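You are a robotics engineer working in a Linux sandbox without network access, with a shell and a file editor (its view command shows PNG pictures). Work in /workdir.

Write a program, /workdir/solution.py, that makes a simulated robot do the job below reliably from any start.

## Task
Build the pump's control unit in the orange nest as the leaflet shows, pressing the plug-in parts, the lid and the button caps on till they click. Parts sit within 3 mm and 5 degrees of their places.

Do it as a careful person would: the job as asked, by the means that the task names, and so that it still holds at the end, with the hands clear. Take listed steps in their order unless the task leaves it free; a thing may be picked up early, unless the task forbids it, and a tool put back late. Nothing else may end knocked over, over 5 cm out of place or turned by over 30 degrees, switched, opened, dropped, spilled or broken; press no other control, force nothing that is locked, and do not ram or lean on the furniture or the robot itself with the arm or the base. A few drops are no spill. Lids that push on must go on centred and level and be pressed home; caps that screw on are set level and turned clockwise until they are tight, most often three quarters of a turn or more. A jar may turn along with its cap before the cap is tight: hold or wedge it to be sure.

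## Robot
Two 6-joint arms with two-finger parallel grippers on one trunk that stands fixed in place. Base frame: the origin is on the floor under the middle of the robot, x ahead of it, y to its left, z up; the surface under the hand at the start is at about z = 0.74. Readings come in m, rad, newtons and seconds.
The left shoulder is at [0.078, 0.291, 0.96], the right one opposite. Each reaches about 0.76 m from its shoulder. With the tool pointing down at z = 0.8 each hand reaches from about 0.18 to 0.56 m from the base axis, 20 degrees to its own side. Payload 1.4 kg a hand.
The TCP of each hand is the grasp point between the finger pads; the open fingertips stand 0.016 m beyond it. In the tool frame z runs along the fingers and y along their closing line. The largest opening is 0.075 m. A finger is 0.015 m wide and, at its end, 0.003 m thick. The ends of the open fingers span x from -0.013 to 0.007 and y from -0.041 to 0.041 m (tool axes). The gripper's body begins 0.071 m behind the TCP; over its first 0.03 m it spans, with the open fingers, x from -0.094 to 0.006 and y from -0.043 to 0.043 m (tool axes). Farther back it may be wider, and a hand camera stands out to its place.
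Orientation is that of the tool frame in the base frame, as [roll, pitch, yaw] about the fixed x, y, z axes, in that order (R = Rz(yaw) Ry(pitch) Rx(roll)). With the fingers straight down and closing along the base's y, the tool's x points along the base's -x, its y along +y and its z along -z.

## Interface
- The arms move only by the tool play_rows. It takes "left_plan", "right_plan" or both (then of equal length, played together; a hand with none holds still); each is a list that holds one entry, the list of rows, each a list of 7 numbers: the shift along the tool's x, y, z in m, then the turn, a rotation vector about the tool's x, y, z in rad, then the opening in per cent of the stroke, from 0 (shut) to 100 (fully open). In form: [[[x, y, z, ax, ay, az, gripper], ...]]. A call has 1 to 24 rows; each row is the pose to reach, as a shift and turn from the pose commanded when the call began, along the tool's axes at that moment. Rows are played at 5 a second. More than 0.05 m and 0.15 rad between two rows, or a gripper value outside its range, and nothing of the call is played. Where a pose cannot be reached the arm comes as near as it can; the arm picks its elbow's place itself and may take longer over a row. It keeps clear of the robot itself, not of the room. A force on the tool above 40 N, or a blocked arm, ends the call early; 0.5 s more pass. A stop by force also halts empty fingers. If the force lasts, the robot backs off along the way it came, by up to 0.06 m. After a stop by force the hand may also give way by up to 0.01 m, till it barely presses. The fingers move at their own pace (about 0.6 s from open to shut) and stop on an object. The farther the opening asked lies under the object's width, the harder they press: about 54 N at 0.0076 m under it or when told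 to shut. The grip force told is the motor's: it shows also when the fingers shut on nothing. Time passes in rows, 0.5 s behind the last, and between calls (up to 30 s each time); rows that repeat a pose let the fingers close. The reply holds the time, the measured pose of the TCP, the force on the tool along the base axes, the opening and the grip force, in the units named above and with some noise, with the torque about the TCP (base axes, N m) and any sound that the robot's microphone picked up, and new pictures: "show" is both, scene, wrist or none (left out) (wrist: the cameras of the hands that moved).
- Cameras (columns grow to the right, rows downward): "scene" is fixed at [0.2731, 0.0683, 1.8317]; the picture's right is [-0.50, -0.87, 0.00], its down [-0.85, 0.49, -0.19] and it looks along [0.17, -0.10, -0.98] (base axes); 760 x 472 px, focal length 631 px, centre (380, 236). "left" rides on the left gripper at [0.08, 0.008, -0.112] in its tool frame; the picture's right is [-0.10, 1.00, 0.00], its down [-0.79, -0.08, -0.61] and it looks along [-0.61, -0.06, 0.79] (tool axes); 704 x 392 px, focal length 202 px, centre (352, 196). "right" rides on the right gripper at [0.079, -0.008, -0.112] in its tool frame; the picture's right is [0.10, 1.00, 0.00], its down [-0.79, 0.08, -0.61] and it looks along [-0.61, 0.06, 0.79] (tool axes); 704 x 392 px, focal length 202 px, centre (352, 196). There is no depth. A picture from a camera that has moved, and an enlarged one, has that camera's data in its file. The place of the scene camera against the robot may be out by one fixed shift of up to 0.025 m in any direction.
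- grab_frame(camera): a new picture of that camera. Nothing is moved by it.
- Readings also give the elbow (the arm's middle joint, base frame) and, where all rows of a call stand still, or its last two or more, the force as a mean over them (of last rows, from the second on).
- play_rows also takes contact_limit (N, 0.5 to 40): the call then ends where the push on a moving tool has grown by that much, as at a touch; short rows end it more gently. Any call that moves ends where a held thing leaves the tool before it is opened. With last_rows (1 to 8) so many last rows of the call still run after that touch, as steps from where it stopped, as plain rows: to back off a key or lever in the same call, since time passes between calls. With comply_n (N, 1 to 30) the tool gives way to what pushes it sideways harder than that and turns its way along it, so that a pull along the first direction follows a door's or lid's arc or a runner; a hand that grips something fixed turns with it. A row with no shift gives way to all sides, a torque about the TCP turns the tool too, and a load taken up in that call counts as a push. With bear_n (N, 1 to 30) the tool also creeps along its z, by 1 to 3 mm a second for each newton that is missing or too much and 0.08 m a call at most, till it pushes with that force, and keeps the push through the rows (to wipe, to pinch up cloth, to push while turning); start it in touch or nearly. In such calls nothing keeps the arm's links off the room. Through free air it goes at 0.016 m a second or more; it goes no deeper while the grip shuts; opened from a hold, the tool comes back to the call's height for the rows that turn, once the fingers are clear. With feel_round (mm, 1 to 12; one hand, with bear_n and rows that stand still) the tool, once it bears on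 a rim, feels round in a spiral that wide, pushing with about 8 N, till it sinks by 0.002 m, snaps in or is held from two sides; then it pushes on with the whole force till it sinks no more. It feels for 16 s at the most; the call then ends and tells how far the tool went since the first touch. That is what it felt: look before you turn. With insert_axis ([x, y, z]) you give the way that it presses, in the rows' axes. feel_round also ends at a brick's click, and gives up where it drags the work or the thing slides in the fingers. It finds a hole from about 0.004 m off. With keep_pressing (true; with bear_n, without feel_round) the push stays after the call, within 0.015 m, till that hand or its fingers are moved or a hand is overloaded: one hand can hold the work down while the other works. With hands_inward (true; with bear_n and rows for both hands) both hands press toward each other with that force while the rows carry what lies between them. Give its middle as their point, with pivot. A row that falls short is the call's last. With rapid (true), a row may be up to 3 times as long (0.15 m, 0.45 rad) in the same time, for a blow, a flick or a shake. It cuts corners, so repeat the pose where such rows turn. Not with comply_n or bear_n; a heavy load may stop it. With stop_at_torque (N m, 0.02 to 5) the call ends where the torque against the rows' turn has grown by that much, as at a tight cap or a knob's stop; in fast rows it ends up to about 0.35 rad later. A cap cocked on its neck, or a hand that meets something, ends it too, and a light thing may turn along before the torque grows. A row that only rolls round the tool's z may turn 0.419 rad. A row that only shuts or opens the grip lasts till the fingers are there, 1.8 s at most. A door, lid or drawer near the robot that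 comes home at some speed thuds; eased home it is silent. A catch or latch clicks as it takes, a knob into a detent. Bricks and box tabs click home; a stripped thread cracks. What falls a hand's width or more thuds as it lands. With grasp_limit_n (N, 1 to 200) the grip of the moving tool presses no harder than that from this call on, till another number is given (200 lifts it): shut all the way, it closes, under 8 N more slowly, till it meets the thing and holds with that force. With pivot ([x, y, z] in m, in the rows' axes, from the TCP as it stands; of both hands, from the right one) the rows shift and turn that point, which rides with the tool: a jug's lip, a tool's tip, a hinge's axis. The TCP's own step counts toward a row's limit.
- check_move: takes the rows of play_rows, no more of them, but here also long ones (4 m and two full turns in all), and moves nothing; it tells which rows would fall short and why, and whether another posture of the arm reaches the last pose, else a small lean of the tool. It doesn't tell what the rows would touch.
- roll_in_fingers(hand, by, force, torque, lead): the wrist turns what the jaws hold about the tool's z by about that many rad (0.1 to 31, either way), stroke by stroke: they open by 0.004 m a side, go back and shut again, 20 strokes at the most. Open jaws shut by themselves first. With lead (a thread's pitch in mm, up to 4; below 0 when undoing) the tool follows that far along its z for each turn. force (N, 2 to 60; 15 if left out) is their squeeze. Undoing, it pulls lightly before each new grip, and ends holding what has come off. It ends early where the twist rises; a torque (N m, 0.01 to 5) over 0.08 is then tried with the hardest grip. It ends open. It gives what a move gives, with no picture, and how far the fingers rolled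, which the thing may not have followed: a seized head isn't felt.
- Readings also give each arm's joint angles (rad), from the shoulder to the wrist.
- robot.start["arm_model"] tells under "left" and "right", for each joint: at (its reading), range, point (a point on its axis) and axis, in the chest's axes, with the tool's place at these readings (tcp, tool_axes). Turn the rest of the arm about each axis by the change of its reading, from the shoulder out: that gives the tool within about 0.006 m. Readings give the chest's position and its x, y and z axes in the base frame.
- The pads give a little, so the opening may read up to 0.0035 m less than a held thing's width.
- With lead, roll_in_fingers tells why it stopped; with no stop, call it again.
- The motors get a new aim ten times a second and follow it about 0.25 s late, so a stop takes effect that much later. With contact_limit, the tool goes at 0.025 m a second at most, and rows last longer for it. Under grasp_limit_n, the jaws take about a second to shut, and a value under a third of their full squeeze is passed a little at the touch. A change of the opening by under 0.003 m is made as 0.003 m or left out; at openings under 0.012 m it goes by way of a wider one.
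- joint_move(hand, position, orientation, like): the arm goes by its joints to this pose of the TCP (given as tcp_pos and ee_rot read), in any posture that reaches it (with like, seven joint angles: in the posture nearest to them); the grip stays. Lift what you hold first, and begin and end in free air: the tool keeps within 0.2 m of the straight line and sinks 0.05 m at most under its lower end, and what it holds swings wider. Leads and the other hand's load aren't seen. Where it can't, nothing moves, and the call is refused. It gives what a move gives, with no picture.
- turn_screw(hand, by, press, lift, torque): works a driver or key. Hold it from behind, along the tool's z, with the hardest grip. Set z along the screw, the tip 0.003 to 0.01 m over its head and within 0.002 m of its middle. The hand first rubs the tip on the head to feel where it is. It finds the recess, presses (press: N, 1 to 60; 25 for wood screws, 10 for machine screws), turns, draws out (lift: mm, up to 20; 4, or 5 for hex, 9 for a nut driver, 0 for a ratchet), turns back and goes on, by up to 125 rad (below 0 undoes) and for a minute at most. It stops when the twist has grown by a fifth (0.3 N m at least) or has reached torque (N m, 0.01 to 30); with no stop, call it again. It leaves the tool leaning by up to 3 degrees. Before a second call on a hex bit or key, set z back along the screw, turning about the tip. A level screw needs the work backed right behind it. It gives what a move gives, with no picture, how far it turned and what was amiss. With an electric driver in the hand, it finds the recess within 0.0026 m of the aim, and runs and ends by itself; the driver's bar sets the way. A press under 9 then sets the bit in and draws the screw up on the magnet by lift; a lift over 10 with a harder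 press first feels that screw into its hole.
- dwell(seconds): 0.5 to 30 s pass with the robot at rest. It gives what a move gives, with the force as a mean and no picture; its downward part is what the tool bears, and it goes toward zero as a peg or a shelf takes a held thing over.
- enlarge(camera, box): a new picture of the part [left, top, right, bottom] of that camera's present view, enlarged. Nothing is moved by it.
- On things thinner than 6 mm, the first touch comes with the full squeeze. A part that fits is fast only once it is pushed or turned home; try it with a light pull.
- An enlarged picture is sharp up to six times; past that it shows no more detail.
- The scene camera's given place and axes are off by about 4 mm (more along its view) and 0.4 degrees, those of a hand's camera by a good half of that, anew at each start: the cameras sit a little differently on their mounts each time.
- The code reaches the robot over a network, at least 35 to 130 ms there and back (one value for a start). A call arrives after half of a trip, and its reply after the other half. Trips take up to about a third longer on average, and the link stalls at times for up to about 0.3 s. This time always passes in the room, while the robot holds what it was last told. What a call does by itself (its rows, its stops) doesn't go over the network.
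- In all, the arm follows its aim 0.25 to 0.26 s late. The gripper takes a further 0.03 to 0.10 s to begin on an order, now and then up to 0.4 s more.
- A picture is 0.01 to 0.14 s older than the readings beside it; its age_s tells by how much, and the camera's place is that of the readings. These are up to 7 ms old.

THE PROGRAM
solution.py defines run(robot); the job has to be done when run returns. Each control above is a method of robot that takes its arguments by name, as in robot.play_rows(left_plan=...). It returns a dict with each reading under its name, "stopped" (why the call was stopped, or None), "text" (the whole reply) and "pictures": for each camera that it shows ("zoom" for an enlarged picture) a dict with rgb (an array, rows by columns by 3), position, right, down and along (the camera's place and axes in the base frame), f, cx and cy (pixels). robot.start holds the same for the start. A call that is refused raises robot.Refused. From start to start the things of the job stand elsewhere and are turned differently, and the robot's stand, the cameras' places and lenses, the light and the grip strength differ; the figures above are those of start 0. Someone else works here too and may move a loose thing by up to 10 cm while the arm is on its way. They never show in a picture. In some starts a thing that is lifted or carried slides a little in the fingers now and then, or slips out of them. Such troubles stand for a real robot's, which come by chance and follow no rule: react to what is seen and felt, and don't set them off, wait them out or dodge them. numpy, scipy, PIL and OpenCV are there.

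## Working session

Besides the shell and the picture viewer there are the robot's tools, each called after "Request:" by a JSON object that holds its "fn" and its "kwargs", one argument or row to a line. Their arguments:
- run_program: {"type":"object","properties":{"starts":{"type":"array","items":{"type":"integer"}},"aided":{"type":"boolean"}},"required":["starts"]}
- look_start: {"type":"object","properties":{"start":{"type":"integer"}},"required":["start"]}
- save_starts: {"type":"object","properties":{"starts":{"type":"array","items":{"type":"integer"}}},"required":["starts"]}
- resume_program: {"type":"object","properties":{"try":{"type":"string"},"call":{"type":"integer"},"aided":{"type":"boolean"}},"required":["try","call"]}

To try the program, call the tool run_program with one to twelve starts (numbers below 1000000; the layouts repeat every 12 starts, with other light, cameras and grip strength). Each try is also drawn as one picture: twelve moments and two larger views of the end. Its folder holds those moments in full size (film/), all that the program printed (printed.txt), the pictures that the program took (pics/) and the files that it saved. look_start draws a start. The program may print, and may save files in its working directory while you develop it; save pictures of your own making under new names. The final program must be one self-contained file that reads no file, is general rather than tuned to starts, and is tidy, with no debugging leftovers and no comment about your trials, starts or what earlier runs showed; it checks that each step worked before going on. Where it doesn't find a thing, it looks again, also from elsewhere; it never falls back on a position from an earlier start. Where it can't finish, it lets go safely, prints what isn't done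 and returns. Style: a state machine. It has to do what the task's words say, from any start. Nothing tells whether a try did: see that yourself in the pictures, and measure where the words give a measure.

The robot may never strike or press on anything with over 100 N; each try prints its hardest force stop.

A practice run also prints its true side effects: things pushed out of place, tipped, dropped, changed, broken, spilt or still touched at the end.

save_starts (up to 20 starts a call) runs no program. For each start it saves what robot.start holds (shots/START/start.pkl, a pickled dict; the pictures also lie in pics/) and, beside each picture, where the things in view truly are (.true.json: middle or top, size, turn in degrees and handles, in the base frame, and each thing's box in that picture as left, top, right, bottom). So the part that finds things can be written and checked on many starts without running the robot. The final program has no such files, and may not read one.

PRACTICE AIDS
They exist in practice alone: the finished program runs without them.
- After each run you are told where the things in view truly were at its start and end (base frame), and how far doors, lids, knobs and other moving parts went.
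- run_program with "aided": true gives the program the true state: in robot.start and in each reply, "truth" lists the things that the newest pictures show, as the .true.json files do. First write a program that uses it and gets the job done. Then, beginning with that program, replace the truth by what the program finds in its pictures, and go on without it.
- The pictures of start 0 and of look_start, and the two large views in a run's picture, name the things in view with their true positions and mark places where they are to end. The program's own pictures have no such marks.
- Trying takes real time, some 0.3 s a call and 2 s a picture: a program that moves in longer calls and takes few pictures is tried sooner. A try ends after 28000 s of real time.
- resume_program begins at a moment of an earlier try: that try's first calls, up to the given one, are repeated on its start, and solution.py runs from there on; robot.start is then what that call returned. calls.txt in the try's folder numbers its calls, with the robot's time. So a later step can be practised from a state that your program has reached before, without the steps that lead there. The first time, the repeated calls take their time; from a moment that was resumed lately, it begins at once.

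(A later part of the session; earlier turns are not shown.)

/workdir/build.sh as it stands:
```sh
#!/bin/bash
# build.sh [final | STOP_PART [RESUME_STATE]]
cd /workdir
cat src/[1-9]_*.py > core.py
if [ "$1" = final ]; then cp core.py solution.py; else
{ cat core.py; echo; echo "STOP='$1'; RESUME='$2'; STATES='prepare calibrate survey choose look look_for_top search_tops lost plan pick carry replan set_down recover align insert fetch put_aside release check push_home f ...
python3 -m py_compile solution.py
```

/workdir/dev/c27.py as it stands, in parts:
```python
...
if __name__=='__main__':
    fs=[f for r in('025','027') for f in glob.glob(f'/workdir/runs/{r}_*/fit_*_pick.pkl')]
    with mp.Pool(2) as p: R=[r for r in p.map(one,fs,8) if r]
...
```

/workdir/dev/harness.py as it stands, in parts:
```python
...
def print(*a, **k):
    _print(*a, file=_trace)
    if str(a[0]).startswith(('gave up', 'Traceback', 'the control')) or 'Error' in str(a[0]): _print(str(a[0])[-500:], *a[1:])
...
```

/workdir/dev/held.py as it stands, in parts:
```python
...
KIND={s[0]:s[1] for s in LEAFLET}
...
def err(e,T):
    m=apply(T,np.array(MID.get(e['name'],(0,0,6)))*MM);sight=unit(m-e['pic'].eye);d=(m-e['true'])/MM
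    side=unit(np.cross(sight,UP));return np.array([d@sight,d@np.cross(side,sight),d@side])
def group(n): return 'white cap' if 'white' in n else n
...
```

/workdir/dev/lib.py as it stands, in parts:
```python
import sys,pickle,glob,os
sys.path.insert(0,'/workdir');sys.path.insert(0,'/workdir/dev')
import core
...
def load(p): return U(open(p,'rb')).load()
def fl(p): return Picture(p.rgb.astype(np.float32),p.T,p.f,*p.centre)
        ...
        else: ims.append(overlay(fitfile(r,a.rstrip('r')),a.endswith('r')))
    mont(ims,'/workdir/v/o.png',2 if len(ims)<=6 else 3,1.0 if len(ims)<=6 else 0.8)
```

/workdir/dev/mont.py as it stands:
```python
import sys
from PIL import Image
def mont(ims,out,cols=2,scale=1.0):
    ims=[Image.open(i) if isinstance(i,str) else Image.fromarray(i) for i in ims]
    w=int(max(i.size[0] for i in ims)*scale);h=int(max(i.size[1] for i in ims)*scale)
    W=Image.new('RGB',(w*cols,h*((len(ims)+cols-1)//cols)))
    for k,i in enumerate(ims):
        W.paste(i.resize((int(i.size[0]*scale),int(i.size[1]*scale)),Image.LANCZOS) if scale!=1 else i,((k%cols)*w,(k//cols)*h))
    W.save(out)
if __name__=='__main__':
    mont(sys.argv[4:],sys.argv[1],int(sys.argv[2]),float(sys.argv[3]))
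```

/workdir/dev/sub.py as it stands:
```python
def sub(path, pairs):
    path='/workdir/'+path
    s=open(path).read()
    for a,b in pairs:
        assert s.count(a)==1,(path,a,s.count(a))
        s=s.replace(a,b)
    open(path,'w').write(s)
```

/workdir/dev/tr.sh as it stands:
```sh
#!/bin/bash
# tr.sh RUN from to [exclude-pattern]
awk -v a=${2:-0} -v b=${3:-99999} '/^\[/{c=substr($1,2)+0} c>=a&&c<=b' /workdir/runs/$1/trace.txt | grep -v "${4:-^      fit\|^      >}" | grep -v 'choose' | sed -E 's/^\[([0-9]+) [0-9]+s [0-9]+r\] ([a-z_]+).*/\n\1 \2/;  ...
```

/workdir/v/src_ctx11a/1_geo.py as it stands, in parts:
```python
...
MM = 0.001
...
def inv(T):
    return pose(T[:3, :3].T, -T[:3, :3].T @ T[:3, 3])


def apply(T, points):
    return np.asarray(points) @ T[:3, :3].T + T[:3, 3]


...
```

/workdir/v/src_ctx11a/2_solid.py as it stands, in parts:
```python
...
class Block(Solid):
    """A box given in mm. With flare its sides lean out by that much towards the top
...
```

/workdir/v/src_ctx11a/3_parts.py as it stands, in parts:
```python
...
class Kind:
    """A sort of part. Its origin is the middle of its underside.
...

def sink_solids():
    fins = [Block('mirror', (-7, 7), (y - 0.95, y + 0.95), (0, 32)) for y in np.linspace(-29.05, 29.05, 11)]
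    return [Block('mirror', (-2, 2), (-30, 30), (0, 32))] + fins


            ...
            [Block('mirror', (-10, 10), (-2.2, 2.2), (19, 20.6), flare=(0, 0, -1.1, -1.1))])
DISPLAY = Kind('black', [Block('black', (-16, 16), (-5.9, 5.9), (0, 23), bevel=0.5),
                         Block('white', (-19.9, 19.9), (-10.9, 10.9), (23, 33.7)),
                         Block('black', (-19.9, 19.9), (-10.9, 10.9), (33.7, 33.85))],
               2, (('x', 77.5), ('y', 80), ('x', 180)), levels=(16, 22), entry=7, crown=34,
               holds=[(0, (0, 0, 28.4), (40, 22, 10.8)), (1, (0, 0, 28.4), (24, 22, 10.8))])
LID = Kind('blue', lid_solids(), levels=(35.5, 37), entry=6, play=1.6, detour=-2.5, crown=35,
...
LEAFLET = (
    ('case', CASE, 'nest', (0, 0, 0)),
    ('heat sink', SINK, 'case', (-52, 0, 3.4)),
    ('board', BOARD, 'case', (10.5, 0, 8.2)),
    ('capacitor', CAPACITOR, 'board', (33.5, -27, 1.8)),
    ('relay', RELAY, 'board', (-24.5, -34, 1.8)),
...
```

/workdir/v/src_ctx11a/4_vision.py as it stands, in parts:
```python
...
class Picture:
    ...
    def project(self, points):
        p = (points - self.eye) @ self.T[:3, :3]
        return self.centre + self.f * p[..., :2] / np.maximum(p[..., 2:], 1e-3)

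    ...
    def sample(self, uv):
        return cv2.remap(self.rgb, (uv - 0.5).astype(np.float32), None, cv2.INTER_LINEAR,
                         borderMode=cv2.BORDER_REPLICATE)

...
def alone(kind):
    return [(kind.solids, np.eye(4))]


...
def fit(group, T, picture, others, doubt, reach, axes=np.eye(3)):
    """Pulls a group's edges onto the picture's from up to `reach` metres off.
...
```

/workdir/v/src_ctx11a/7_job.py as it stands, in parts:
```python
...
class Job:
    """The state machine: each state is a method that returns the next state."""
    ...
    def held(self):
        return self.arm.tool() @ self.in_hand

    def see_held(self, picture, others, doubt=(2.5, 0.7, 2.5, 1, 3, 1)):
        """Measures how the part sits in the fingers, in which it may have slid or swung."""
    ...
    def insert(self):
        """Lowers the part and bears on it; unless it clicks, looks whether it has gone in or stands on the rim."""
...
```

```bash
cd /workdir && cat src/4_vision.py; cat src/2_solid.py
```

```text
# ---------------------------------------------------------------- pictures

BENCH_COLOUR = np.array(LOOKS['bench'][0], np.float32)
TONES = np.array([(0.45, 0.45, 0.45), (1, 0, -1), (-1.4, 2.8, -1.4)], np.float32).T

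# Hue, its tolerance (degrees) and the least saturation of the coloured parts.
HUES = {'orange': (22, 9, 0.3), 'green': (138, 35, 0.2), 'yellow': (51, 8, 0.68), 'red': (358, 10, 0.35),
        'brown': (14, 13, 0.22), 'navy': (228, 16, 0.4), 'blue': (194, 16, 0.3)}


class Picture:
    """A picture with its camera's pose."""

    def __init__(self, rgb, T, f, cx, cy):
        self.rgb, self.T, self.f = rgb, T, f
        self.centre = np.array([cx, cy], float)
        self.size = np.array(rgb.shape[1::-1])
        self.eye = T[:3, 3]

    def project(self, points):
        p = (points - self.eye) @ self.T[:3, :3]
        return self.centre + self.f * p[..., :2] / np.maximum(p[..., 2:], 1e-3)

    def rays(self, uv):
        flat = (np.atleast_2d(uv) - self.centre) / self.f
        return unit(np.c_[flat, np.ones(len(flat))] @ self.T[:3, :3].T)

    def contains(self, uv, margin=2):
        return ((uv > margin) & (uv < self.size - margin)).all(-1)

    def grain(self, points):
        """Metres to a pixel at these points."""
        return np.maximum((points - self.eye) @ self.T[:3, 2], 0.02) / self.f

    def sample(self, uv):
        return cv2.remap(self.rgb, (uv - 0.5).astype(np.float32), None, cv2.INTER_LINEAR,
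                         borderMode=cv2.BORDER_REPLICATE)

    def reduced(self, by):
        if by <= 1:
            return self
        w, h = self.size // by
        rgb = cv2.resize(self.rgb[:h * by, :w * by], (w, h), interpolation=cv2.INTER_AREA)
        return Picture(rgb, self.T, self.f / by, *(self.centre / by))

    def covered(self, bodies):
        """The pixels that these bodies fill, with a margin."""
        mask = np.zeros(self.rgb.shape[:2], np.uint8)
        for solids, T in bodies:
            for solid in solids:
                corners = apply(T, solid.corners)
                if self.grain(corners).min() > 0.02 / self.f:
                    cv2.fillConvexPoly(mask, cv2.convexHull(self.project(corners).astype(np.int32)), 1)
        return cv2.dilate(mask, np.ones((7, 7), np.uint8))


def tone(rgb):
    """Brightness, warmth and greenness. The last two count more, since shadows and glare change them less."""
    return np.log(rgb + 15.0) @ TONES


def shade(colour, normal):
    """The colour that a face is expected to have."""
    up = np.where(normal.any(1), np.clip(normal[:, 2], 0, 1), 1)[:, None]
    return TOPS[colour] * up + SIDES[colour] * (1 - up)


def likeness(rgb, colour):
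    """How much each pixel looks like a colour, from 0 to 1."""
    hue, saturation, value = cv2.split(cv2.cvtColor(rgb, cv2.COLOR_RGB2HSV))
    if colour == 'black':
        return np.maximum(ramp(saturation, 0.28, 0.18) * ramp(value, 150, 115), ramp(value, 60, 42))
    if colour == 'white':
        return ramp(saturation, 0.25, 0.15) * ramp(value, 130, 175)
    if colour == 'mirror':
        return np.maximum(ramp(saturation, 0.33, 0.22), ramp(value, 100, 70))
    middle, tolerance, least = HUES[colour]
    like = ramp(np.abs((hue - middle + 180) % 360 - 180), tolerance + 4, tolerance - 2)
    like *= ramp(saturation, least - 0.07, least + 0.07)
    if colour in ('orange', 'brown'):
        like *= ramp(value + 200 * saturation, *((260, 300) if colour == 'orange' else (310, 270)))
    return like


def stripes(rgb):
    """How finely striped a picture is at each pixel, from 0 to 1."""
    grey, patch = np.log(rgb[..., 1] + 15), np.ones((5, 5), np.uint8)
    depth = cv2.morphologyEx(grey, cv2.MORPH_CLOSE, patch) - cv2.morphologyEx(grey, cv2.MORPH_OPEN, patch)
    return ramp(cv2.medianBlur(depth, 5), 0.08, 0.3)


def resemblance(kind, picture):
    """How much each pixel looks like a part, from 0 to 1."""
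    if kind is SINK:
        return np.maximum(stripes(picture.rgb), likeness(picture.rgb, 'white'))
    return likeness(picture.rgb, kind.colour)


def strangeness(kind, picture, bodies):
    """Like resemblance, but only where the known bodies don't explain it. White on bright metal shows as a blemish."""
    v, u = np.nonzero(picture.covered(bodies))
    _, normal, hit = cast(bodies, picture.eye, picture.rays(np.c_[u, v] + 0.5))
    lit_and_shaded = (shade(hit, normal) * np.array([1, 0.6])[:, None, None]).astype(np.float32)
    alike, plate = np.zeros((2, *picture.rgb.shape[:2]), np.float32)
    alike[v, u] = likeness(lit_and_shaded, 'white' if kind is SINK else kind.colour).max(0) > 0.3
    alike[v, u] += np.isin(hit, [COLOURS.index('hidden'), COLOURS.index('mirror')])
    plate[v, u] = (hit == COLOURS.index('metal')) & (normal[:, 2] > 0.9) & (kind is WHITE_CAP)
    plate, brightness = cv2.erode(plate, None), tone(picture.rgb)[..., 0]
    usual = cv2.GaussianBlur(brightness * plate, (0, 0), 12) / (cv2.GaussianBlur(plate, (0, 0), 12) + 1e-3)
    return resemblance(kind, picture) * (cv2.dilate(alike, None) == 0) + plate * ramp(np.abs(brightness - usual), 0.08, 0.2)


def spot(kind, picture, like, grid, free=1):
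    """Blobs of a part's size in a map of its likeness, over the free ones of a grid of points that it may stand on.

    Returns strengths and points, strongest first."""
    cell = np.linalg.norm(grid[0, 1] - grid[0, 0])
    grid = grid + UP * (kind.hi[2] - kind.lo[2]) * (0.7 if kind is SINK else 0.5)
    like = cv2.remap(like.astype(np.float32), (picture.project(grid) - 0.5).astype(np.float32), None, cv2.INTER_LINEAR)
    size = kind.radius / cell
    blob = cv2.GaussianBlur(like * free, (0, 0), 0.5 * size)
    far = int(1.8 * size)
    ring = np.zeros((2 * far + 1,) * 2, np.uint8)
    for angle in np.arange(24) * math.pi / 12:
        ring[far + round(far * math.sin(angle)), far + round(far * math.cos(angle))] = 1
    strength = blob - 0.9 * cv2.dilate(blob, ring)
    peaks = (blob == cv2.dilate(blob, np.ones((far, far), np.uint8))) & (strength > 0.03)
    return sorted(zip(strength[peaks], grid[peaks]), key=lambda lead: -lead[0])


# ---------------------------------------------------------------- fitting solids to pictures

class Edges:
    """The edges that a picture should show of a group of bodies at pose T, and the change of colour across each."""

    def __init__(self, group, T, picture, others, step):
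        points, tangents = [], []
        for solids, place in group:
            eye = apply(inv(T @ place), picture.eye)
            lines = [piece.outline(eye, step) for solid in solids for piece in (solid, solid.hole) if piece]
            points.append(apply(place, np.concatenate([p for line in lines for p in line[0]])))
            tangents.append(np.concatenate([t for line in lines for t in line[1]]) @ place[:3, :3].T)
        points, tangents = np.concatenate(points), np.concatenate(tangents)
        once = np.unique(np.round(points / (0.1 * MM) + 0.01), axis=0, return_index=True)[1]
        points, tangents = points[once], tangents[once]
        bevel = max(solid.bevel for solids, _ in group for solid in solids)
        bodies = [(solids, T @ place) for solids, place in group] + others
        world = apply(T, points)
        keep = np.flatnonzero(picture.contains(picture.project(world)))
        sight = world[keep] - picture.eye
        clear = cast(bodies, picture.eye, unit(sight))[0] > np.linalg.norm(sight, axis=1) - 0.6 * MM - 3 * bevel
        keep, sight = keep[clear], sight[clear]
        along = tangents[keep] @ T[:3, :3].T
        across = np.cross(unit(sight), along)
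        steep = np.linalg.norm(across, axis=1) > 0.25
        across = unit(across) * (0.3 * MM + 0.5 * bevel)
        (_, normal_a, a), (_, normal_b, b) = (cast(bodies, picture.eye, unit(sight + s * across)) for s in (-1, 1))
        change = tone(shade(b, normal_b)) - tone(shade(a, normal_a))
        hidden = (a == COLOURS.index('hidden')) | (b == COLOURS.index('hidden'))
        crease = (a == b) & (np.linalg.norm(normal_a - normal_b, axis=1) > 0.5)
        good = steep & ~hidden & (crease | (np.linalg.norm(change, axis=1) > 0.2))
        self.picture, self.points, self.change = picture, points[keep[good]], change[good]
        against_room = unit(sight)[:, 2] > -0.35
        self.either_way = (crease | against_room | (a == COLOURS.index('mirror')) | (b == COLOURS.index('mirror')))[good]
        world = world[keep[good]]
        self.uv = picture.project(world)
        run = unit(picture.project(world + along[good] * 1e-4) - self.uv)
        self.normal = np.c_[-run[:, 1], run[:, 0]]
        towards = picture.project(world + across[good]) - self.uv
        self.normal *= np.sign((self.normal * towards).sum(1))[:, None]

    def find(self, reach):
        """Keeps the best few steps in colour within `reach` pixels across each edge."""
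        offsets = np.arange(-reach - 3, reach + 4)
        line = self.uv[:, None] + offsets[None, :, None] * self.normal[:, None]
        run = (self.normal[:, ::-1] * [1, -1])[:, None]
        profile = sum(self.picture.sample(line + k * run) for k in (-1.2, 0, 1.2)) / 3
        slope = np.linalg.norm(profile[:, 3:-1] - profile[:, 1:-3], axis=2)
        before, here, after = slope[:, :-2], slope[:, 1:-1], slope[:, 2:]
        change = tone(profile[:, 5:-1]) - tone(profile[:, 1:-5])
        size, wanted = np.linalg.norm(change, axis=2), np.linalg.norm(self.change, axis=1)[:, None]
        agree = np.maximum((unit(change) * unit(self.change)[:, None]).sum(2), 0.75 * self.either_way[:, None])
        strength = np.clip((size - 0.06) / (0.05 + 0.35 * wanted), 0, 1) * (0.08 + 0.92 * agree ** 2)
        strength *= (here > before) & (here >= after)
        place = offsets[3:-3] + 0.5 * (before - after) / np.minimum(before + after - 2 * here, -1e-6)
        best = np.argsort(-strength, axis=1)[:, :4]
        self.places = np.take_along_axis(place, best, 1)
        self.strengths = np.take_along_axis(strength, best, 1)

    def misfit(self, T, spread):
        """Distances in pixels to the likeliest steps, their weights, and their rates with T's twist."""
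        picture = self.picture
        p = (apply(T, self.points) - picture.eye) @ picture.T[:3, :3]
        uv = picture.centre + picture.f * p[:, :2] / p[:, 2:]
        gaps = self.places - ((uv - self.uv) * self.normal).sum(1)[:, None]
        weights = self.strengths / (1 + (gaps / spread) ** 2) ** 2
        pick = np.arange(len(p)), weights.argmax(1)
        pull = np.c_[self.normal, -(self.normal * p[:, :2]).sum(1) / p[:, 2]] * picture.f / p[:, 2:]
        pull = pull @ picture.T[:3, :3].T @ T[:3, :3]
        return gaps[pick], weights[pick], np.c_[pull, np.cross(self.points, pull)]


def alone(kind):
    return [(kind.solids, np.eye(4))]


def measure(group):
    """The middle of a group of bodies, and its diagonal."""
    corners = np.concatenate([apply(place, corners_of(solids)) for solids, place in group])
    return (corners.min(0) + corners.max(0)) / 2, np.linalg.norm(np.ptp(corners, axis=0))


def fit(group, T, picture, others, doubt, reach, axes=np.eye(3)):
    """Pulls a group's edges onto the picture's from up to `reach` metres off.

    doubt is how far T may be out: three shifts in mm and three turns in degrees, along `axes`.
    Returns the pose and the share of the expected edges that were found."""
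    middle, diagonal = measure(group)
    into = axes.T @ T[:3, :3]
    scale = np.block([[into, into @ np.cross(middle, np.eye(3))], [np.zeros((3, 3)), into]])
    scale /= (np.array(doubt) * np.repeat([MM, DEG], 3))[:, None]
    prior, expected = scale.T @ scale, inv(T)
    while True:
        last = reach <= MM
        centre = apply(T, middle)
        view = picture.reduced(int(reach / picture.grain(centre) / 7))
        grain = view.grain(centre)
        edges = Edges(group, T, view, others, diagonal / (70 if last else 40))
        if len(edges.points) < 12:
            return T, 0.0
        edges.find(max(3, int(reach / grain + 1)))
        for part in (0.7, 0.5, 0.35, 0.25, 0.25, 0.25):
            spread = max(part * reach / grain, 1.2)
            apart, found, J = edges.misfit(T, spread)
            weight = found * min(1, 30 / len(found)) / (0.25 * spread) ** 2
            pull = J.T @ (apart * weight) - prior @ to_twist(expected @ T)
            T = T @ from_twist(np.linalg.solve(J.T @ (J * weight[:, None]) + prior, pull))
        if last:
            return T, edges.misfit(T, max(0.5 * MM / grain, 1.2))[1].mean()
        reach = max(reach / 2.5, MM)


def fit_part(kind, T, picture, others, doubt, reach, axes=np.eye(3)):
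    """Like fit, for one part. The heat sink also fits fairly well a fin too far, so its neighbours are tried."""
    setting = picture, others, doubt, reach, axes
    best = fit(alone(kind), T, *setting)
    for fins in (0.5, -0.5, 1, -1, 1, -1) if kind is SINK and np.linalg.norm(T[:3, 1] @ axes * doubt[:3]) > 2 else ():
        other = fit(alone(kind), best[0] @ pose(None, (0, fins * FIN_PITCH, 0)), *setting)
        best = other if other[1] > best[1] + 0.01 else best
    return best


def search(group, guesses, picture, others, reach):
    """Slides each guessed pose over the picture by up to `reach` metres; returns the poses, best first."""
    middle, diagonal = measure(group)
    centre = apply(guesses[0], middle)
    picture = picture.reduced(int(min(diagonal / 32, 2.5 * MM) / picture.grain(centre) + 0.5))
    radius = int(reach / picture.grain(centre)) + 1
    image = cv2.GaussianBlur(tone(picture.rgb), (0, 0), 0.8)
    slope = np.concatenate([cv2.Sobel(image, cv2.CV_32F, *d) / 8 for d in ((1, 0), (0, 1))], axis=2)
    slope /= np.sqrt((slope ** 2).sum(2, keepdims=True) + 0.05 ** 2)
    slope = np.pad(slope, ((radius, radius), (radius, radius), (0, 0)))
    width = 2 * radius + 1
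    away = np.hypot(*np.mgrid[-radius:radius + 1, -radius:radius + 1]) / radius
    results = []
    for T in guesses:
        edges = Edges(group, T, picture, others, diagonal / 20)
        if len(edges.points) < 8:
            continue
        wanted = (edges.normal[:, :, None] * unit(edges.change)[:, None]).reshape(-1, 6).astype(np.float32)
        score = sum(slope[v:v + width, u:u + width] @ w for (u, v), w in zip(edges.uv.astype(int), wanted))
        score = score / (len(wanted) + 8) - 0.05 * away ** 2
        v, u = np.unravel_index(score.argmax(), score.shape)
        centre = apply(T, middle)
        ray = picture.rays(picture.project(centre) + [u - radius, v - radius])[0]
        reached = (centre[2] - picture.eye[2]) / ray[2] if ray[2] < -0.3 else np.linalg.norm(centre - picture.eye)
        results.append((score[v, u], shifted(T, picture.eye + reached * ray - centre)))
    return [T for _, T in sorted(results, key=lambda result: -result[0])]


def colour_match(kind, T, picture, others):
    """How well the part's main colour fills its faces in the picture without spilling over the bench round them."""
    uv = picture.project(apply(T, kind.corners))
    low, high, border = uv.min(0), uv.max(0), 0.25 * np.ptp(uv, axis=0).max()
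    uv = np.stack(np.meshgrid(*np.linspace(low - border, high + border, 40).T), -1).reshape(-1, 2)
    uv = uv[picture.contains(uv)]
    if not len(uv):
        return 0.0
    rays = picture.rays(uv)
    (reach, _, colour), blocked = cast([(kind.solids, T)], picture.eye, rays), cast(others, picture.eye, rays)[0]
    coloured = colour == COLOURS.index(kind.colour)
    mine = coloured & (reach < blocked)
    like = likeness(picture.sample(uv[None]), kind.colour)[0]
    return like[mine].sum() / (max(mine.sum(), 0.7 * coloured.sum()) + 1 + like[np.isinf(reach) & np.isinf(blocked)].sum())


def plausibility(kind, T, picture, others):
    """0 if the part would be inside something else, even were it a little nearer to the camera; else its colour match."""
    core = (kind.lo + kind.hi) / 2 + np.array(list(itertools.product((-0.32, 0, 0.32), repeat=3))) * (kind.hi - kind.lo)
    core = apply(T, core) + 3 * MM * unit(picture.eye - T[:3, 3])
    gaps = [solid.distance(apply(inv(place), core)) for solids, place in others for solid in solids]
    buried = not kind.large and (np.min(gaps, axis=0) < 0.5 * MM).sum() > 3
    return 0.0 if buried else colour_match(kind, T, picture, others)


def marks_seen(kind, T, picture, others):
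    """Above 0 where the marks that should face the camera show, below 0 where the part is plain there.

    The capacitor's is a bare metal end, a cap's a dark hole, the others' are lettering."""
    evidence = 0.0
    a, b = np.meshgrid(*[np.linspace(-1, 1, 40)] * 2)
    for middle, u, v in kind.marks:
        points = apply(T, middle + np.outer(a, u) + np.outer(b, v))
        sight = points - picture.eye
        uv = picture.project(points)
        seen = picture.contains(uv) & (cast(others, picture.eye, unit(sight))[0] > np.linalg.norm(sight, axis=1))
        if seen.mean() > 0.6 and unit(sight.mean(0)) @ T[:3, :3] @ unit(np.cross(u, v)) < -0.3:
            brightness, warmth, _ = tone(picture.sample(uv[seen][None])[0]).T
            slope, out = np.c_[a.ravel(), b.ravel(), np.ones(a.size)][seen], np.hypot(a, b).ravel()[seen]
            if kind is CAPACITOR:
                pattern = ramp(warmth.mean(), -0.25, -0.08)
            elif kind.round:
                pattern = ramp(np.percentile(brightness[out > 1.15], 35) - np.percentile(brightness[out < 0.7], 25), 0.1, 0.28)
            else:
                brightness -= slope @ np.linalg.lstsq(slope, brightness, rcond=None)[0]
                pattern = ramp(np.ptp(np.percentile(brightness, (3, 97))), 0.2, 0.38)
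            evidence += 2 * pattern - 1
    return evidence


def recognise(kind, point, picture, others, reach, doubt=(20, 20, 3, 1, 1, 20), tilts=np.zeros((1, 3))):
    """Tries every rest, heading and tilt of a part that lies near a point; returns its pose and a score from 0 to 1."""
    step, more = (7.5 if kind.radius > 0.03 else 15) * DEG, 1 + (len(tilts) > 1)
    guesses = [kind.placed(rest, point, yaw) for rest in kind.rests for yaw in kind.headings(rest, step)]
    guesses = [turned(T, tilt, apply(T, kind.middle)) for T in guesses for tilt in tilts]
    found = search(alone(kind), guesses, picture, others, reach)[:(4 if kind.large else 24) * more ** 2]
    found = found[:5 * more] + sorted(found[5 * more:], key=lambda T: -plausibility(kind, T, picture, others))[:5 * more]
    best = (-1, guesses[0], 0.0)
    for T in found:
        T, share = fit_part(kind, T, picture, others, doubt, (7 if kind.large else 2.5) * MM)
        match = plausibility(kind, T, picture, others)
        merit = share * (match > 0) + 0.4 * match + 0.08 * marks_seen(kind, T, picture, others)
        best = max(best, (merit, T, share * ramp(match, 0.1, 0.35)), key=lambda option: option[0])
    return best[1:]


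# ---------------------------------------------------------------- solids

# How faces look when they point up and when they point sideways.
LOOKS = {
    'bench': ((150, 125, 88), (150, 125, 88)),
    'hidden': ((50, 50, 50), (50, 50, 50)),
    'finger': ((50, 48, 44), (50, 48, 44)),
    'black': ((80, 80, 80), (28, 27, 24)),
    'white': ((240, 240, 225), (165, 155, 130)),
    'metal': ((190, 190, 190), (110, 90, 65)),
    'mirror': ((190, 190, 190), (110, 90, 65)),
    'orange': ((245, 140, 70), (165, 75, 25)),
    'green': ((30, 130, 65), (15, 55, 25)),
    'yellow': ((220, 180, 30), (150, 115, 15)),
    'red': ((210, 40, 35), (130, 25, 15)),
    'brown': ((130, 85, 68), (65, 35, 18)),
    'navy': ((30, 55, 150), (22, 32, 85)),
    'blue': ((85, 175, 210), (45, 105, 120)),
}
COLOURS = list(LOOKS)
TOPS, SIDES = np.array(list(LOOKS.values()), float).transpose(1, 0, 2)


class Solid:
    """A convex piece of a part, bounded by planes, less an optional convex hole."""

    def __init__(self, colour, corners, normals, offsets, hole, bevel):
        self.colour, self.hole, self.bevel = colour, hole, bevel * MM
        scale = np.linalg.norm(normals, axis=1)
        self.normals, self.offsets = normals / scale[:, None], offsets / scale
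        self.corners, self.lo, self.hi = corners, corners.min(0), corners.max(0)

    def distance(self, points):
        """About how far outside it points are."""
        outside = (points @ self.normals.T - self.offsets).max(-1)
        if self.hole:
            outside = np.maximum(outside, (self.hole.offsets - points @ self.hole.normals.T)[..., 2:].min(-1))
        return outside

    def span(self, origin, rays):
        """Where rays enter and leave, and the normals facing them there."""
        rate = rays @ self.normals.T
        rate = np.where(np.abs(rate) < 1e-9, 1e-9, rate)
        t = (self.offsets - self.normals @ origin) / rate
        enter, leave = np.where(rate < 0, t, -np.inf), np.where(rate > 0, t, np.inf)
        return enter.max(1), leave.min(1), self.normals[enter.argmax(1)], -self.normals[leave.argmin(1)]


class Block(Solid):
    """A box given in mm. With flare its sides lean out by that much towards the top
    (one number, or four for -x, +x, -y, +y)."""

    def __init__(self, colour, x, y, z, hole=None, bevel=0.0, flare=0.0):
        a, b, c, d = np.ones(4) * flare
        height = z[1] - z[0]
        corners = np.array([(x[i] + k * (-a, b)[i], y[j] + k * (-c, d)[j], z[k])
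                            for k in (0, 1) for i, j in ((0, 0), (1, 0), (1, 1), (0, 1))]) * MM
        normals = np.array([(0, 0, -1), (0, 0, 1), (0, -height, -c), (height, 0, -b), (0, height, -d), (-height, 0, -a)],
                           float)
        super().__init__(colour, corners, normals, (normals * corners[[0, 4, 0, 1, 2, 3]]).sum(1), hole, bevel)

    def outline(self, eye, step):
        """Points on the edges, with their directions."""
        points, tangents = [], []
        for k in range(4):
            after = (k + 1) % 4
            for i, j, faces in ((k, after, [0, k + 2]), (k + 4, after + 4, [1, k + 2]),
                                (after, after + 4, [k + 2, after + 2])):
                start, run = self.corners[i], self.corners[j] - self.corners[i]
                count = int(math.sqrt(run @ run) / step + 0.5)
                if self.bevel:
                    a, b = self.normals[faces] @ (eye - start)
                    m = unit(np.abs([b, a]) if a * b < 0 else np.ones(2))
                    start = start + self.bevel * (m - 1) @ self.normals[faces]
                points.append(start + np.outer((np.arange(count) + 0.5) / max(count, 1), run))
                tangents.append(np.tile(unit(run), (count, 1)))
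        return points, tangents


class Drum(Solid):
    """A cylinder along z, given in mm. With flare its radius grows by that much towards the top."""

    def __init__(self, colour, centre, radius, z, hole=None, bevel=0.0, flare=0.0):
        self.centre, self.radii = np.array(centre, float) * MM, np.array([radius, radius + flare]) * MM
        angle = np.arange(20) * math.pi / 10
        out = np.c_[np.cos(angle), np.sin(angle)]
        corners = np.concatenate([np.c_[self.centre + r * out, np.full(20, h * MM)] for r, h in zip(self.radii, z)])
        normals = np.r_[[(0, 0, -1), (0, 0, 1)], np.c_[out, np.full(20, -flare / (z[1] - z[0]))]]
        offsets = (normals * corners[np.r_[0, 20, 0:20]]).sum(1) - np.r_[0, 0, np.full(20, 0.006 * radius * MM)]
        super().__init__(colour, corners, normals, offsets, hole, bevel)

    def outline(self, eye, step):
        """Points on the rims and on the two contour lines, with their directions."""
        points, tangents = [], []
        o = eye[:2] - self.centre
        for radius, z, up in zip(self.radii, (self.lo[2], self.hi[2]), (-1, 1)):
            count = max(8, int(2 * math.pi * radius / step))
            angle = 2 * math.pi * (np.arange(count) + 0.5) / count
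            out = np.c_[np.cos(angle), np.sin(angle)]
            a, b = out @ o - radius, np.full(count, up * (eye[2] - z))
            inset = self.bevel * (unit(np.where((a * b < 0)[:, None], np.abs(np.c_[b, a]), 1.0)) - 1)
            points.append(np.c_[self.centre + out * (radius + inset[:, :1]), z + up * inset[:, 1]])
            tangents.append(np.c_[-out[:, 1], out[:, 0], np.zeros(count)])
        height = self.hi[2] - self.lo[2]
        count = int(height / step + 0.5)
        if np.hypot(*o) > radius == self.radii[0] and count:
            z = self.lo[2] + height * (np.arange(count) + 0.5) / count
            for side in (-1, 1):
                angle = math.atan2(o[1], o[0]) + side * math.acos(radius / np.hypot(*o))
                xy = self.centre + radius * np.array([math.cos(angle), math.sin(angle)])
                points.append(np.c_[np.tile(xy, (count, 1)), z])
                tangents.append(np.tile([0, 0, 1.0], (count, 1)))
        return points, tangents


def cast(bodies, eye, rays):
    """First hits of rays on bodies (pairs of solids and pose): range, normal and colour."""
    reach = np.full(len(rays), np.inf)
    normal = np.zeros((len(rays), 3))
    colour = np.full(len(rays), COLOURS.index('bench'))
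    for solids, T in bodies:
        R = T[:3, :3]
        origin, local = (eye - T[:3, 3]) @ R, rays @ R
        for solid in solids:
            middle = (solid.lo + solid.hi) / 2 - origin
            aside = middle @ middle - (local @ middle) ** 2
            near = np.flatnonzero(aside < ((solid.hi - solid.lo) ** 2).sum() / 4)
            if not len(near):
                continue
            t0, t1, n, _ = solid.span(origin, local[near])
            if solid.hole:
                h0, h1, _, m = solid.hole.span(origin, local[near])
                inside = (h0 <= t0 + 1e-7) & (t0 < h1)
                t0, n = np.where(inside, h1, t0), np.where(inside[:, None], m, n)
            hit = (t0 < t1 - 1e-7) & (t0 > 0) & (t0 < reach[near])
            near = near[hit]
            reach[near], normal[near], colour[near] = t0[hit], n[hit] @ R.T, COLOURS.index(solid.colour)
    return reach, normal, colour


def corners_of(solids):
    return np.concatenate([solid.corners for solid in solids])


def frame(colour, centre, inner, z, wall, chamfer=(0, 0)):
    """A rim round a rectangular (two half widths) or round (one radius) opening with a lead-in."""
    def piece(grow, z, **more):
        if len(inner) == 1:
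            return Drum(colour, centre, inner[0] + grow, z, **more)
        return Block(colour, *[(c - r - grow, c + r + grow) for c, r in zip(centre, inner)], z, **more)

    low, high = (z[0], z[1] - chamfer[1]), (z[1] - chamfer[1], z[1])
    lead_in = [piece(wall, high, hole=piece(0, high, flare=chamfer[0]))] if chamfer[1] else []
    return [piece(wall, low, hole=piece(0, low))] + lead_in


def pin(colour, centre, radius, z, chamfer):
    neck = z[1] - chamfer[1]
    return [Drum(colour, centre, radius, (z[0], neck)), Drum(colour, centre, radius, (neck, z[1]), flare=-chamfer[0])]
```

```bash
cd /workdir/dev && cat > /tmp/a.py <<'EOF'
import sys; sys.path.insert(0,'/workdir/dev')
from lib import *
ims=[]
for d in sorted(glob.glob('/workdir/runs/028_*')):
    for f in sorted(glob.glob(d+'/fit_*_pick.pkl')):
        pic,fs=load(f)
        fs=[x for x in fs if len(x[0][0][0])==3 and x[0][0][0][1].colour=='white' and x[0][0][0][0].colour=='black']
        if not fs: continue
        x=max(fs,key=lambda x:x[6][1]);T=x[6][0]
        if T[2,2]<0.95 or x[6][1]<0.6: continue
        a,b=np.meshgrid(np.arange(-22,22,0.1)+0.05,np.arange(13,-13,-0.1)-0.05)
        P=apply(T,np.stack([a,b,np.full(a.shape,33.85)],-1)*MM)
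        ims.append(np.clip(fl(pic).sample(pic.project(P)),0,255))
print(len(ims))
m=np.median(ims,0);np.save('/tmp/m.npy',m)
big=cv2.resize(m.astype('uint8'),None,fx=2,fy=2)
mont([cv2.resize(i.astype('uint8'),None,fx=1,fy=1) for i in ims[:5]]+[m.astype('uint8')],'/workdir/v/o.png',3,1.0)
g=m[...,1]
def edges(p,x0,s):
    t=(p.max()+p.min())/2;k=np.flatnonzero((p[1:]>t)!=(p[:-1]>t));return np.round(x0+s*0.1*(k+0.5+(t-p[k])/(p[k+1]-p[k])),2)
for y in (0,2,4,-4,6.5,-6.5): print('y',y,edges(g[int((13-y)*10)][30:-30],-19,1))
for x in (-13,-9,-5,5,9,13): print('x',x,edges(g[:,int((22+x)*10)][30:-30],10,-1))
print(m[130,130],m[90,130])
EOF
python3 /tmp/a.py
```

```text
12
y 0 [-12.24  -4.04   3.88  12.09]
y 2 [-13.8  -12.07  -4.14  -2.43   2.25   4.01  11.94  13.65]
y 4 [-13.8  -12.08  -4.16  -2.42   2.25   4.01  11.92  13.66]
y -4 [-13.81 -12.08  -4.17  -2.43   2.24   4.01  11.92  13.66]
y 6.5 [-13.8  -12.08  -4.2   -2.44   2.22   4.    11.89  13.64]
y -6.5 [-13.83 -11.93  -4.29  -2.43   2.24   4.21   5.95   6.19   6.77   6.95   7.43   7.54   8.26   8.6    9.     9.08   9.34   9.66   9.83  10.33  11.15  11.29  11.41  13.65]
x -13 [ 6.75  0.78 -0.73 -6.73]
x -9 [ 8.56  6.59  0.93 -0.92 -6.58 -8.54]
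x -5 [ 8.58  6.6   0.93 -0.91 -6.58 -8.52]
x 5 [ 8.57  6.6   0.93 -0.89 -6.56 -8.51]
x 9 [ 8.57  6.6   0.94 -0.9  -6.56 -8.54]
x 13 [ 6.76  0.8  -0.72 -6.72]
[184.86 181.35 164.58] [24.22 21.17 20.7 ]
```

View /workdir/v/o.png

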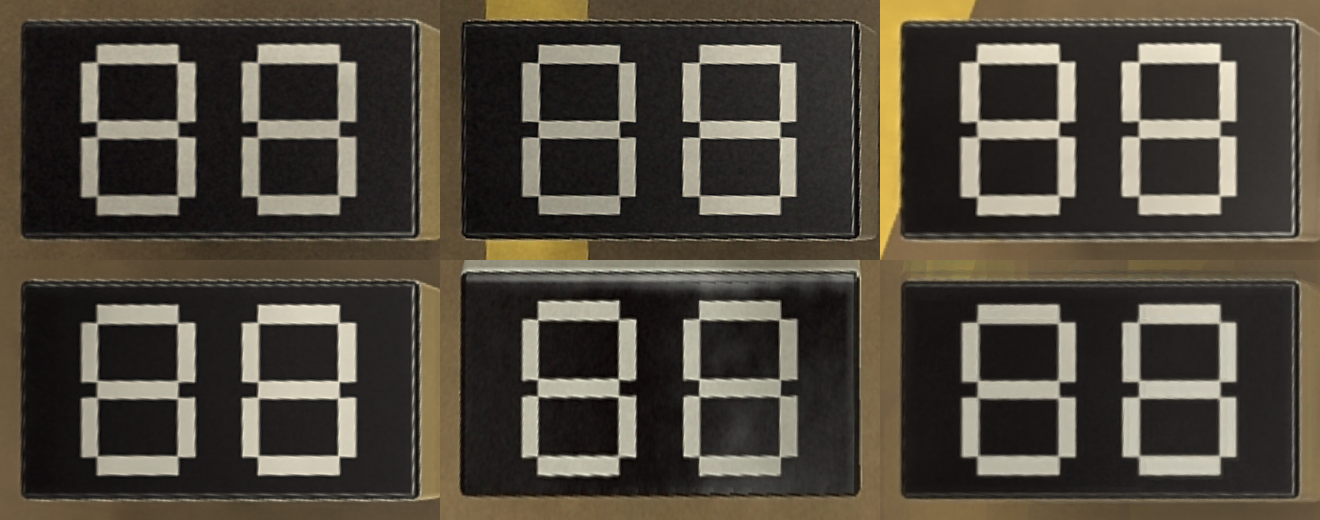

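```bash
cd /workdir/dev && cat > /tmp/b.py <<'EOF'
import sys; sys.path.insert(0,'/workdir/dev')
from held import *
D=pickle.load(open('/workdir/v/held_028.pkl','rb'))
for e in D:
    r=err(e,e['T'])
    if np.abs(r).max()>2.6 and not e['name'].startswith('disp'): print(e['s'],e['name'],e['c'],'picked',err(e,e['picked']).round(1),'prior',err(e,e['T0']).round(1),'fit',r.round(1),round(e['share'],2))
EOF
python3 /tmp/b.py; ls ../v/*.pkl; cat t21.py
```

```text
72 yellow cap 628 picked [ 2.9 -1.3 -0.6] prior [ 3.4 -0.3 -0.1] fit [ 4.2 -0.2  0.1] 0.47
72 yellow cap 635 picked [ 3.  -1.4 -0.4] prior [ 4.2 -0.2  0.3] fit [ 4.8 -0.3  0.3] 0.55
72 yellow cap 643 picked [ 2.4 -0.8 -0.7] prior [ 4.1  0.3 -0.1] fit [ 4.2  0.3 -0. ] 0.53
72 first white cap 689 picked [ 3.2 -1.6 -0.7] prior [ 5.7 -0.9 -0. ] fit [ 5.6 -0.9 -0.1] 0.45
72 first white cap 696 picked [ 4.1 -1.7 -0. ] prior [ 6.6 -1.1  0.6] fit [ 5.3 -0.9  0.7] 0.5
73 case 118 picked [-3.6  2.3  0.7] prior [5.3 1.4 0.3] fit [5.1 1.5 0.4] 0.52
73 case 125 picked [-3.7  2.8 -0.2] prior [ 5.   2.  -0.5] fit [ 5.3  2.2 -0.2] 0.44
73 board 237 picked [-6.6  7.5 -0.4] prior [-6.6  7.5 -0.4] fit [-6.1  7.4 -0.1] 0.1
73 board 252 picked [-7.1  7.2 -0.5] prior [-7.1  7.2 -0.5] fit [-7.   6.8 -0.4] 0.13
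73 board 263 picked [-6.9  6.8 -0.3] prior [-6.9  6.8 -0.3] fit [-6.5  6.7 -0.1] 0.13
73 board 269 picked [-6.5  6.9 -0. ] prior [-6.5  6.9 -0. ] fit [-7.2  7.7  0.3] 0.14
74 fuse carrier 462 picked [ 0.8 -1.2  1.1] prior [-4.2 -0.5  1. ] fit [-4.1 -0.9  0.8] 0.39
74 fuse carrier 465 picked [ 1.2 -1.1  1.3] prior [-3.7 -0.9  0.9] fit [-3.2 -0.8  0.9] 0.38
74 lid 617 picked [ -9.5 -11.   -2.2] prior [ -8.9 -10.9  -2.6] fit [ -8.9 -10.8  -2.6] 0.71
74 first white cap 702 picked [-0.7  0.1 -2.7] prior [-0.7 -0.  -3.1] fit [-0.8  0.  -3.1] 0.66
74 first white cap 713 picked [-0.5  1.  -2.3] prior [-0.6  0.9 -2.7] fit [-0.6  0.9 -2.6] 0.62
74 second white cap 733 picked [-0.2 -1.1 -2.4] prior [-0.8 -0.5 -2.7] fit [-0.9 -0.5 -2.7] 0.58
74 second white cap 744 picked [-0.2 -1.1 -2.3] prior [-0.9 -0.5 -2.7] fit [-0.7 -0.5 -2.7] 0.56
79 fuse carrier 387 picked [ 0.9  0.2 -1.2] prior [-1.5  0.3 -0.9] fit [-2.7  0.4 -1. ] 0.47
80 fuse carrier 480 picked [ 1.8 -1.5 -0.1] prior [ 3.2 -0.7  0.4] fit [ 2.9 -0.7  0.3] 0.53
80 red cap 681 picked [ 5.2  2.7 -1.6] prior [ 5.8  1.3 -0.8] fit [ 4.8  1.5 -0.5] 0.47
80 red cap 688 picked [ 5.1  1.8 -1.3] prior [ 4.8  0.5 -0.2] fit [ 3.9  0.5 -0. ] 0.49
../v/MT.pkl
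../v/P.pkl
../v/Rall.pkl
../v/V.pkl
../v/cal.pkl
../v/held_024.pkl
../v/held_025.pkl
../v/held_027.pkl
../v/held_028.pkl
../v/marks.pkl
../v/pick_024.pkl
from lib import *
import time,multiprocessing as mp
NAMES={'black case':CASE,'heat sink':SINK,'circuit board':BOARD,'capacitor':CAPACITOR,'relay':RELAY,'fuse carrier':FUSE,'number display':DISPLAY,'blue lid':LID,'red button cap':RED_CAP,'yellow button cap':YELLOW_CAP,'white button cap':WHITE_CAP}
D=[(s,)+r for s in range(12,24) for r in load(f'/workdir/runs/019_start{s}/close.pkl')]
def one(i):
    s,n,t,pic,fing,nest=D[i];k=NAMES[n];rng=np.random.default_rng(i)
    T,sc=recognise(k,np.r_[t['centre'][:2]+rng.normal(0,0.004,2),BENCH],fl(pic),[(fing[0],fing[1]),(NEST.solids,nest)],0.025)
    c=apply(T,(k.lo+k.hi)/2);tilt=math.degrees(math.acos(min(1,abs(T[2,2]))))
    c2=apply(rested(k,T),(k.lo+k.hi)/2)
    return i,T,sc,np.linalg.norm((c2-t['centre'])[:2])*1000,(c[2]-t['centre'][2])*1000,abs(tilt-min(t['tilt'],180-t['tilt']))
if __name__=='__main__':
    t0=time.time();want=sys.argv[1].split(',') if len(sys.argv)>1 else ['']
    idx=[i for i,d in enumerate(D) if any(w in d[1] for w in want)]
    with mp.Pool(2) as p: R=p.map(one,idx)
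    pickle.dump(R,open('/tmp/R.pkl','wb'))
    for n in NAMES:
        r=[x for x in R if D[x[0]][1]==n]
        if r: print(f'{n[:9]:9s} xy {np.median([x[3] for x in r]):.1f} dz {np.median([x[4] for x in r]):.1f}+-{np.std([x[4] for x in r]):.1f}',' '.join(f'{x[2]*100:.0f}'+(f'!{x[0]}' if x[3]>2.8 or x[5]>8 or abs(x[4])>3.5 else '') for x in r))
    print(round(time.time()-t0),'s')
```

```bash
cd /workdir/dev && W=500 ./tr.sh 028_start73 223 290; ls ../runs/028_start73 | grep -E "fit_02[2-7]" | tr '\n' ' '; python3 lib.py 028_start73 226 236 237 252
```

```text
|223 plan; left w=25 [563 417 760] tilt 15 q [13 62 59 45 -9 -40] -> SEAT [506 41 777] tilt 15 q [-31 61 58 46 8 28]
223 pick, 233 carry, 236 align; off [-6.1 -12.8 0.3] [-4.0 2.8 0.0] gap 32.1; off [-1.2 0.9 0.0] [-0.1 0.5 -0.0] gap 10.2; off [-0.8 0.7 0.0] [-0.4 0.1 -0.0] gap 9.7
263 insert; lowered [1.5 1.8 17.8] [0.4 -0.2 -0.2]; pressed 5; borne [1.3 2.1 18.4] [0.4 -0.3 -0.1]; seen [0.9 3.0 19.0] [0.5 -0.5 -0.0]
268 align, 269 carry, 272 align; off [-2.8 -12.8 0.1] [-4.7 1.5 0.1] gap 25.2; off [-0.0 0.9 0.0] [0.2 -0.3 0.3] gap 5.5
281 insert; lowered [-0.4 -1.0 0.7] [0.1 -0.2 0.2]; pressed 5; borne [-0.8 -1.1 0.1] [0.0 -0.1 0.2]; seen [-0.3 -0.4 0.9] [0.0 -0.1 0.3]
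285 release, 289 check|board: check [-0.1 -0.1 0.5] [-0.0 0.3 0.3] 0.6|
fit_0223_check.pkl fit_0227_pick.pkl fit_0236_carry.pkl fit_0237_align.pkl fit_0252_align.pkl fit_0263_align.pkl fit_0267_insert.pkl fit_0269_align.pkl fit_0272_carry.pkl fit_0273_align.pkl Traceback (most recent call last):
  File "/workdir/dev/lib.py", line 39, in <module>
    else: ims.append(overlay(fitfile(r,a.rstrip('r')),a.endswith('r')))
                             ~~~~~~~^^^^^^^^^^^^^^^^^
  File "/workdir/dev/lib.py", line 15, in fitfile
    def fitfile(r,c): return glob.glob(f'{rundir(r)}/fit_{int(c):04d}_*.pkl')[0]
                             ~~~~~~~~~~~~~~~~~~~~~~~~~~~~~~~~~~~~~~~~~~~~~~~~^^^
IndexError: list index out of range
```

```bash
cd /workdir/dev && python3 lib.py 028_start73 236 237 252 269
```

```text
(no output)
```

View /workdir/v/o.png

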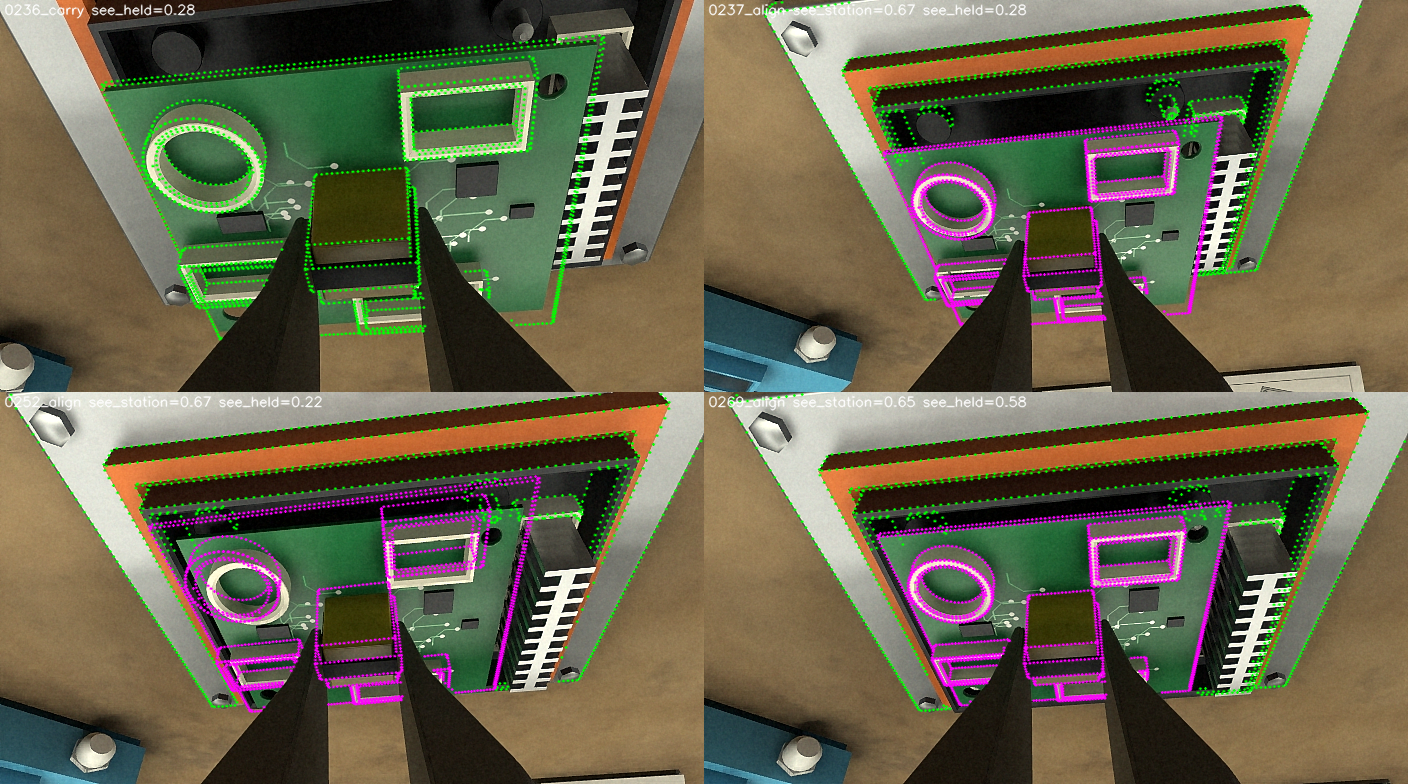

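```bash
cd /workdir/dev && cat > t32.py <<'EOF'
# regression of Job.see_held on the align pictures of earlier runs, carry by carry
from held import *
import types,time
def chain(es):
    e=es[0];kind=KIND[e['name']]
    job=Job.__new__(Job);arm=types.SimpleNamespace(width=0.02)
    job.arm=arm;job.part=types.SimpleNamespace(kind=kind);job.holding=lambda:True
    tool=e['others'][0][1];job.in_hand=inv(tool)@e['picked']
    y=e['picked'][:3,:3].T@tool[:3,1];job.pinched=y
    out=[]
    for k,e in enumerate(es):
        arm.tool=lambda e=e:e['others'][0][1];arm.fingers=lambda e=e:e['others'][0]
        pic=fl(e['pic'])
        if k==0: job.see_held(pic,e['others'][1:])
        job.see_held(pic,e['others'][1:],(1,0.5,1,0.7,1.5,0.7))
        sh=fit(alone(kind),job.held(),pic,e['others'],(.01,)*6,MM)[1]
        out.append((e['s'],e['c'],e['name'],*err(e,job.held()),sh))
    return out
if __name__=='__main__':
    t0=time.time();want=sys.argv[2].split(',') if len(sys.argv)>2 else ['']
    D=[e for r in sys.argv[1].split(',') for e in pickle.load(open(f'/workdir/v/held_{r}.pkl','rb')) if any(w in e['name'] for w in want)]
    chains={}
    for e in D: chains.setdefault((e['s'],e['c0']),[]).append(e)
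    # a later carry of the same grip starts from the first one's pick
    with mp.Pool(2) as p: R=sum(p.map(chain,[c[:4] for c in chains.values()],1),[])
    for n in dict.fromkeys(group(s[0]) for s in LEAFLET):
        r=[x for x in R if group(x[2])==n]
        if not r: continue
        E=np.array([x[3:] for x in r]);bad={}
        for x in r:
            if np.abs(x[3:6]).max()>2.5: bad[x[0]]=f'{x[0]}@{x[1]}({x[3]:.0f},{x[4]:.0f},{x[5]:.0f};{x[6]:.2f})'
        print(f'{n:12s} n={len(E):3d} med {np.median(E,0)} mad {1.48*np.median(np.abs(E-np.median(E,0)),0)[:3]}',' '.join(bad.values()))
    print(round(time.time()-t0),'s')
EOF
python3 t32.py 025,027,028 displ,board,case,lid
```

```text
case         n= 91 med [-0.63  0.21 -0.04  0.65] mad [0.44 0.43 0.49] 62@139(-5,-5,-4;0.69) 63@231(3,-2,7;0.67) 73@118(5,2,0;0.52) 78@102(-3,4,-1;0.11)
board        n= 81 med [-0.7   0.34  0.06  0.55] mad [0.41 0.36 0.49] 73@263(-7,7,-0;0.11)
display      n=115 med [ 0.99 -0.33  0.04  0.45] mad [0.82 0.43 0.6 ] 42@654(15,-3,0;0.28) 78@573(23,-3,1;0.36)
lid          n= 95 med [-0.87  0.02  0.03  0.75] mad [0.75 0.35 0.55] 44@690(-7,3,-6;0.68) 65@719(-3,0,1;0.68) 68@982(4,-2,1;0.63) 74@617(-9,-11,-3;0.71)
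111 s
```

```bash
cd /workdir/dev && python3 - <<'EOF'
from sub import sub
sub('src/3_parts.py',[("""def sink_solids():""","""def display_solids():
    solids = [Block('black', (-16, 16), (-5.9, 5.9), (0, 23), bevel=0.5),
              Block('white', (-19.9, 19.9), (-10.9, 10.9), (23, 33.7)),
              Block('black', (-19.9, 19.9), (-10.9, 10.9), (33.7, 33.85))]
    segments = [(0, y, 4.1, 0.95) for y in (-7.57, 0, 7.57)] + [(x, y, 0.87, 3) for x in (-4.83, 4.83) for y in (-3.75, 3.75)]
    return solids + [Block('white', (digit + x - w, digit + x + w), (y - h, y + h), (33.85, 33.9))
                     for digit in (-8.05, 8.05) for x, y, w, h in segments]


def sink_solids():"""),
("""DISPLAY = Kind('black', [Block('black', (-16, 16), (-5.9, 5.9), (0, 23), bevel=0.5),
                         Block('white', (-19.9, 19.9), (-10.9, 10.9), (23, 33.7)),
                         Block('black', (-19.9, 19.9), (-10.9, 10.9), (33.7, 33.85))],
               2, (('x', 77.5), ('y', 80), ('x', 180)), levels=(16, 22), entry=7, crown=34,
""","""DISPLAY = Kind('black', display_solids(), 2, (('x', 77.5), ('y', 80), ('x', 180)), levels=(16, 22), entry=7, crown=34,
""")])
EOF
cd .. && ./build.sh && cd dev && python3 t32.py 025,027,028 displ; python3 t21.py display
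```

```text
display      n=115 med [ 0.42 -0.13 -0.09  0.62] mad [0.65 0.35 0.49] 
26 s
number di xy 1.0 dz -0.9+-2.3 77!4 64 61 68!41 61 62 65 79 71 67!113 77 57
10 s
```

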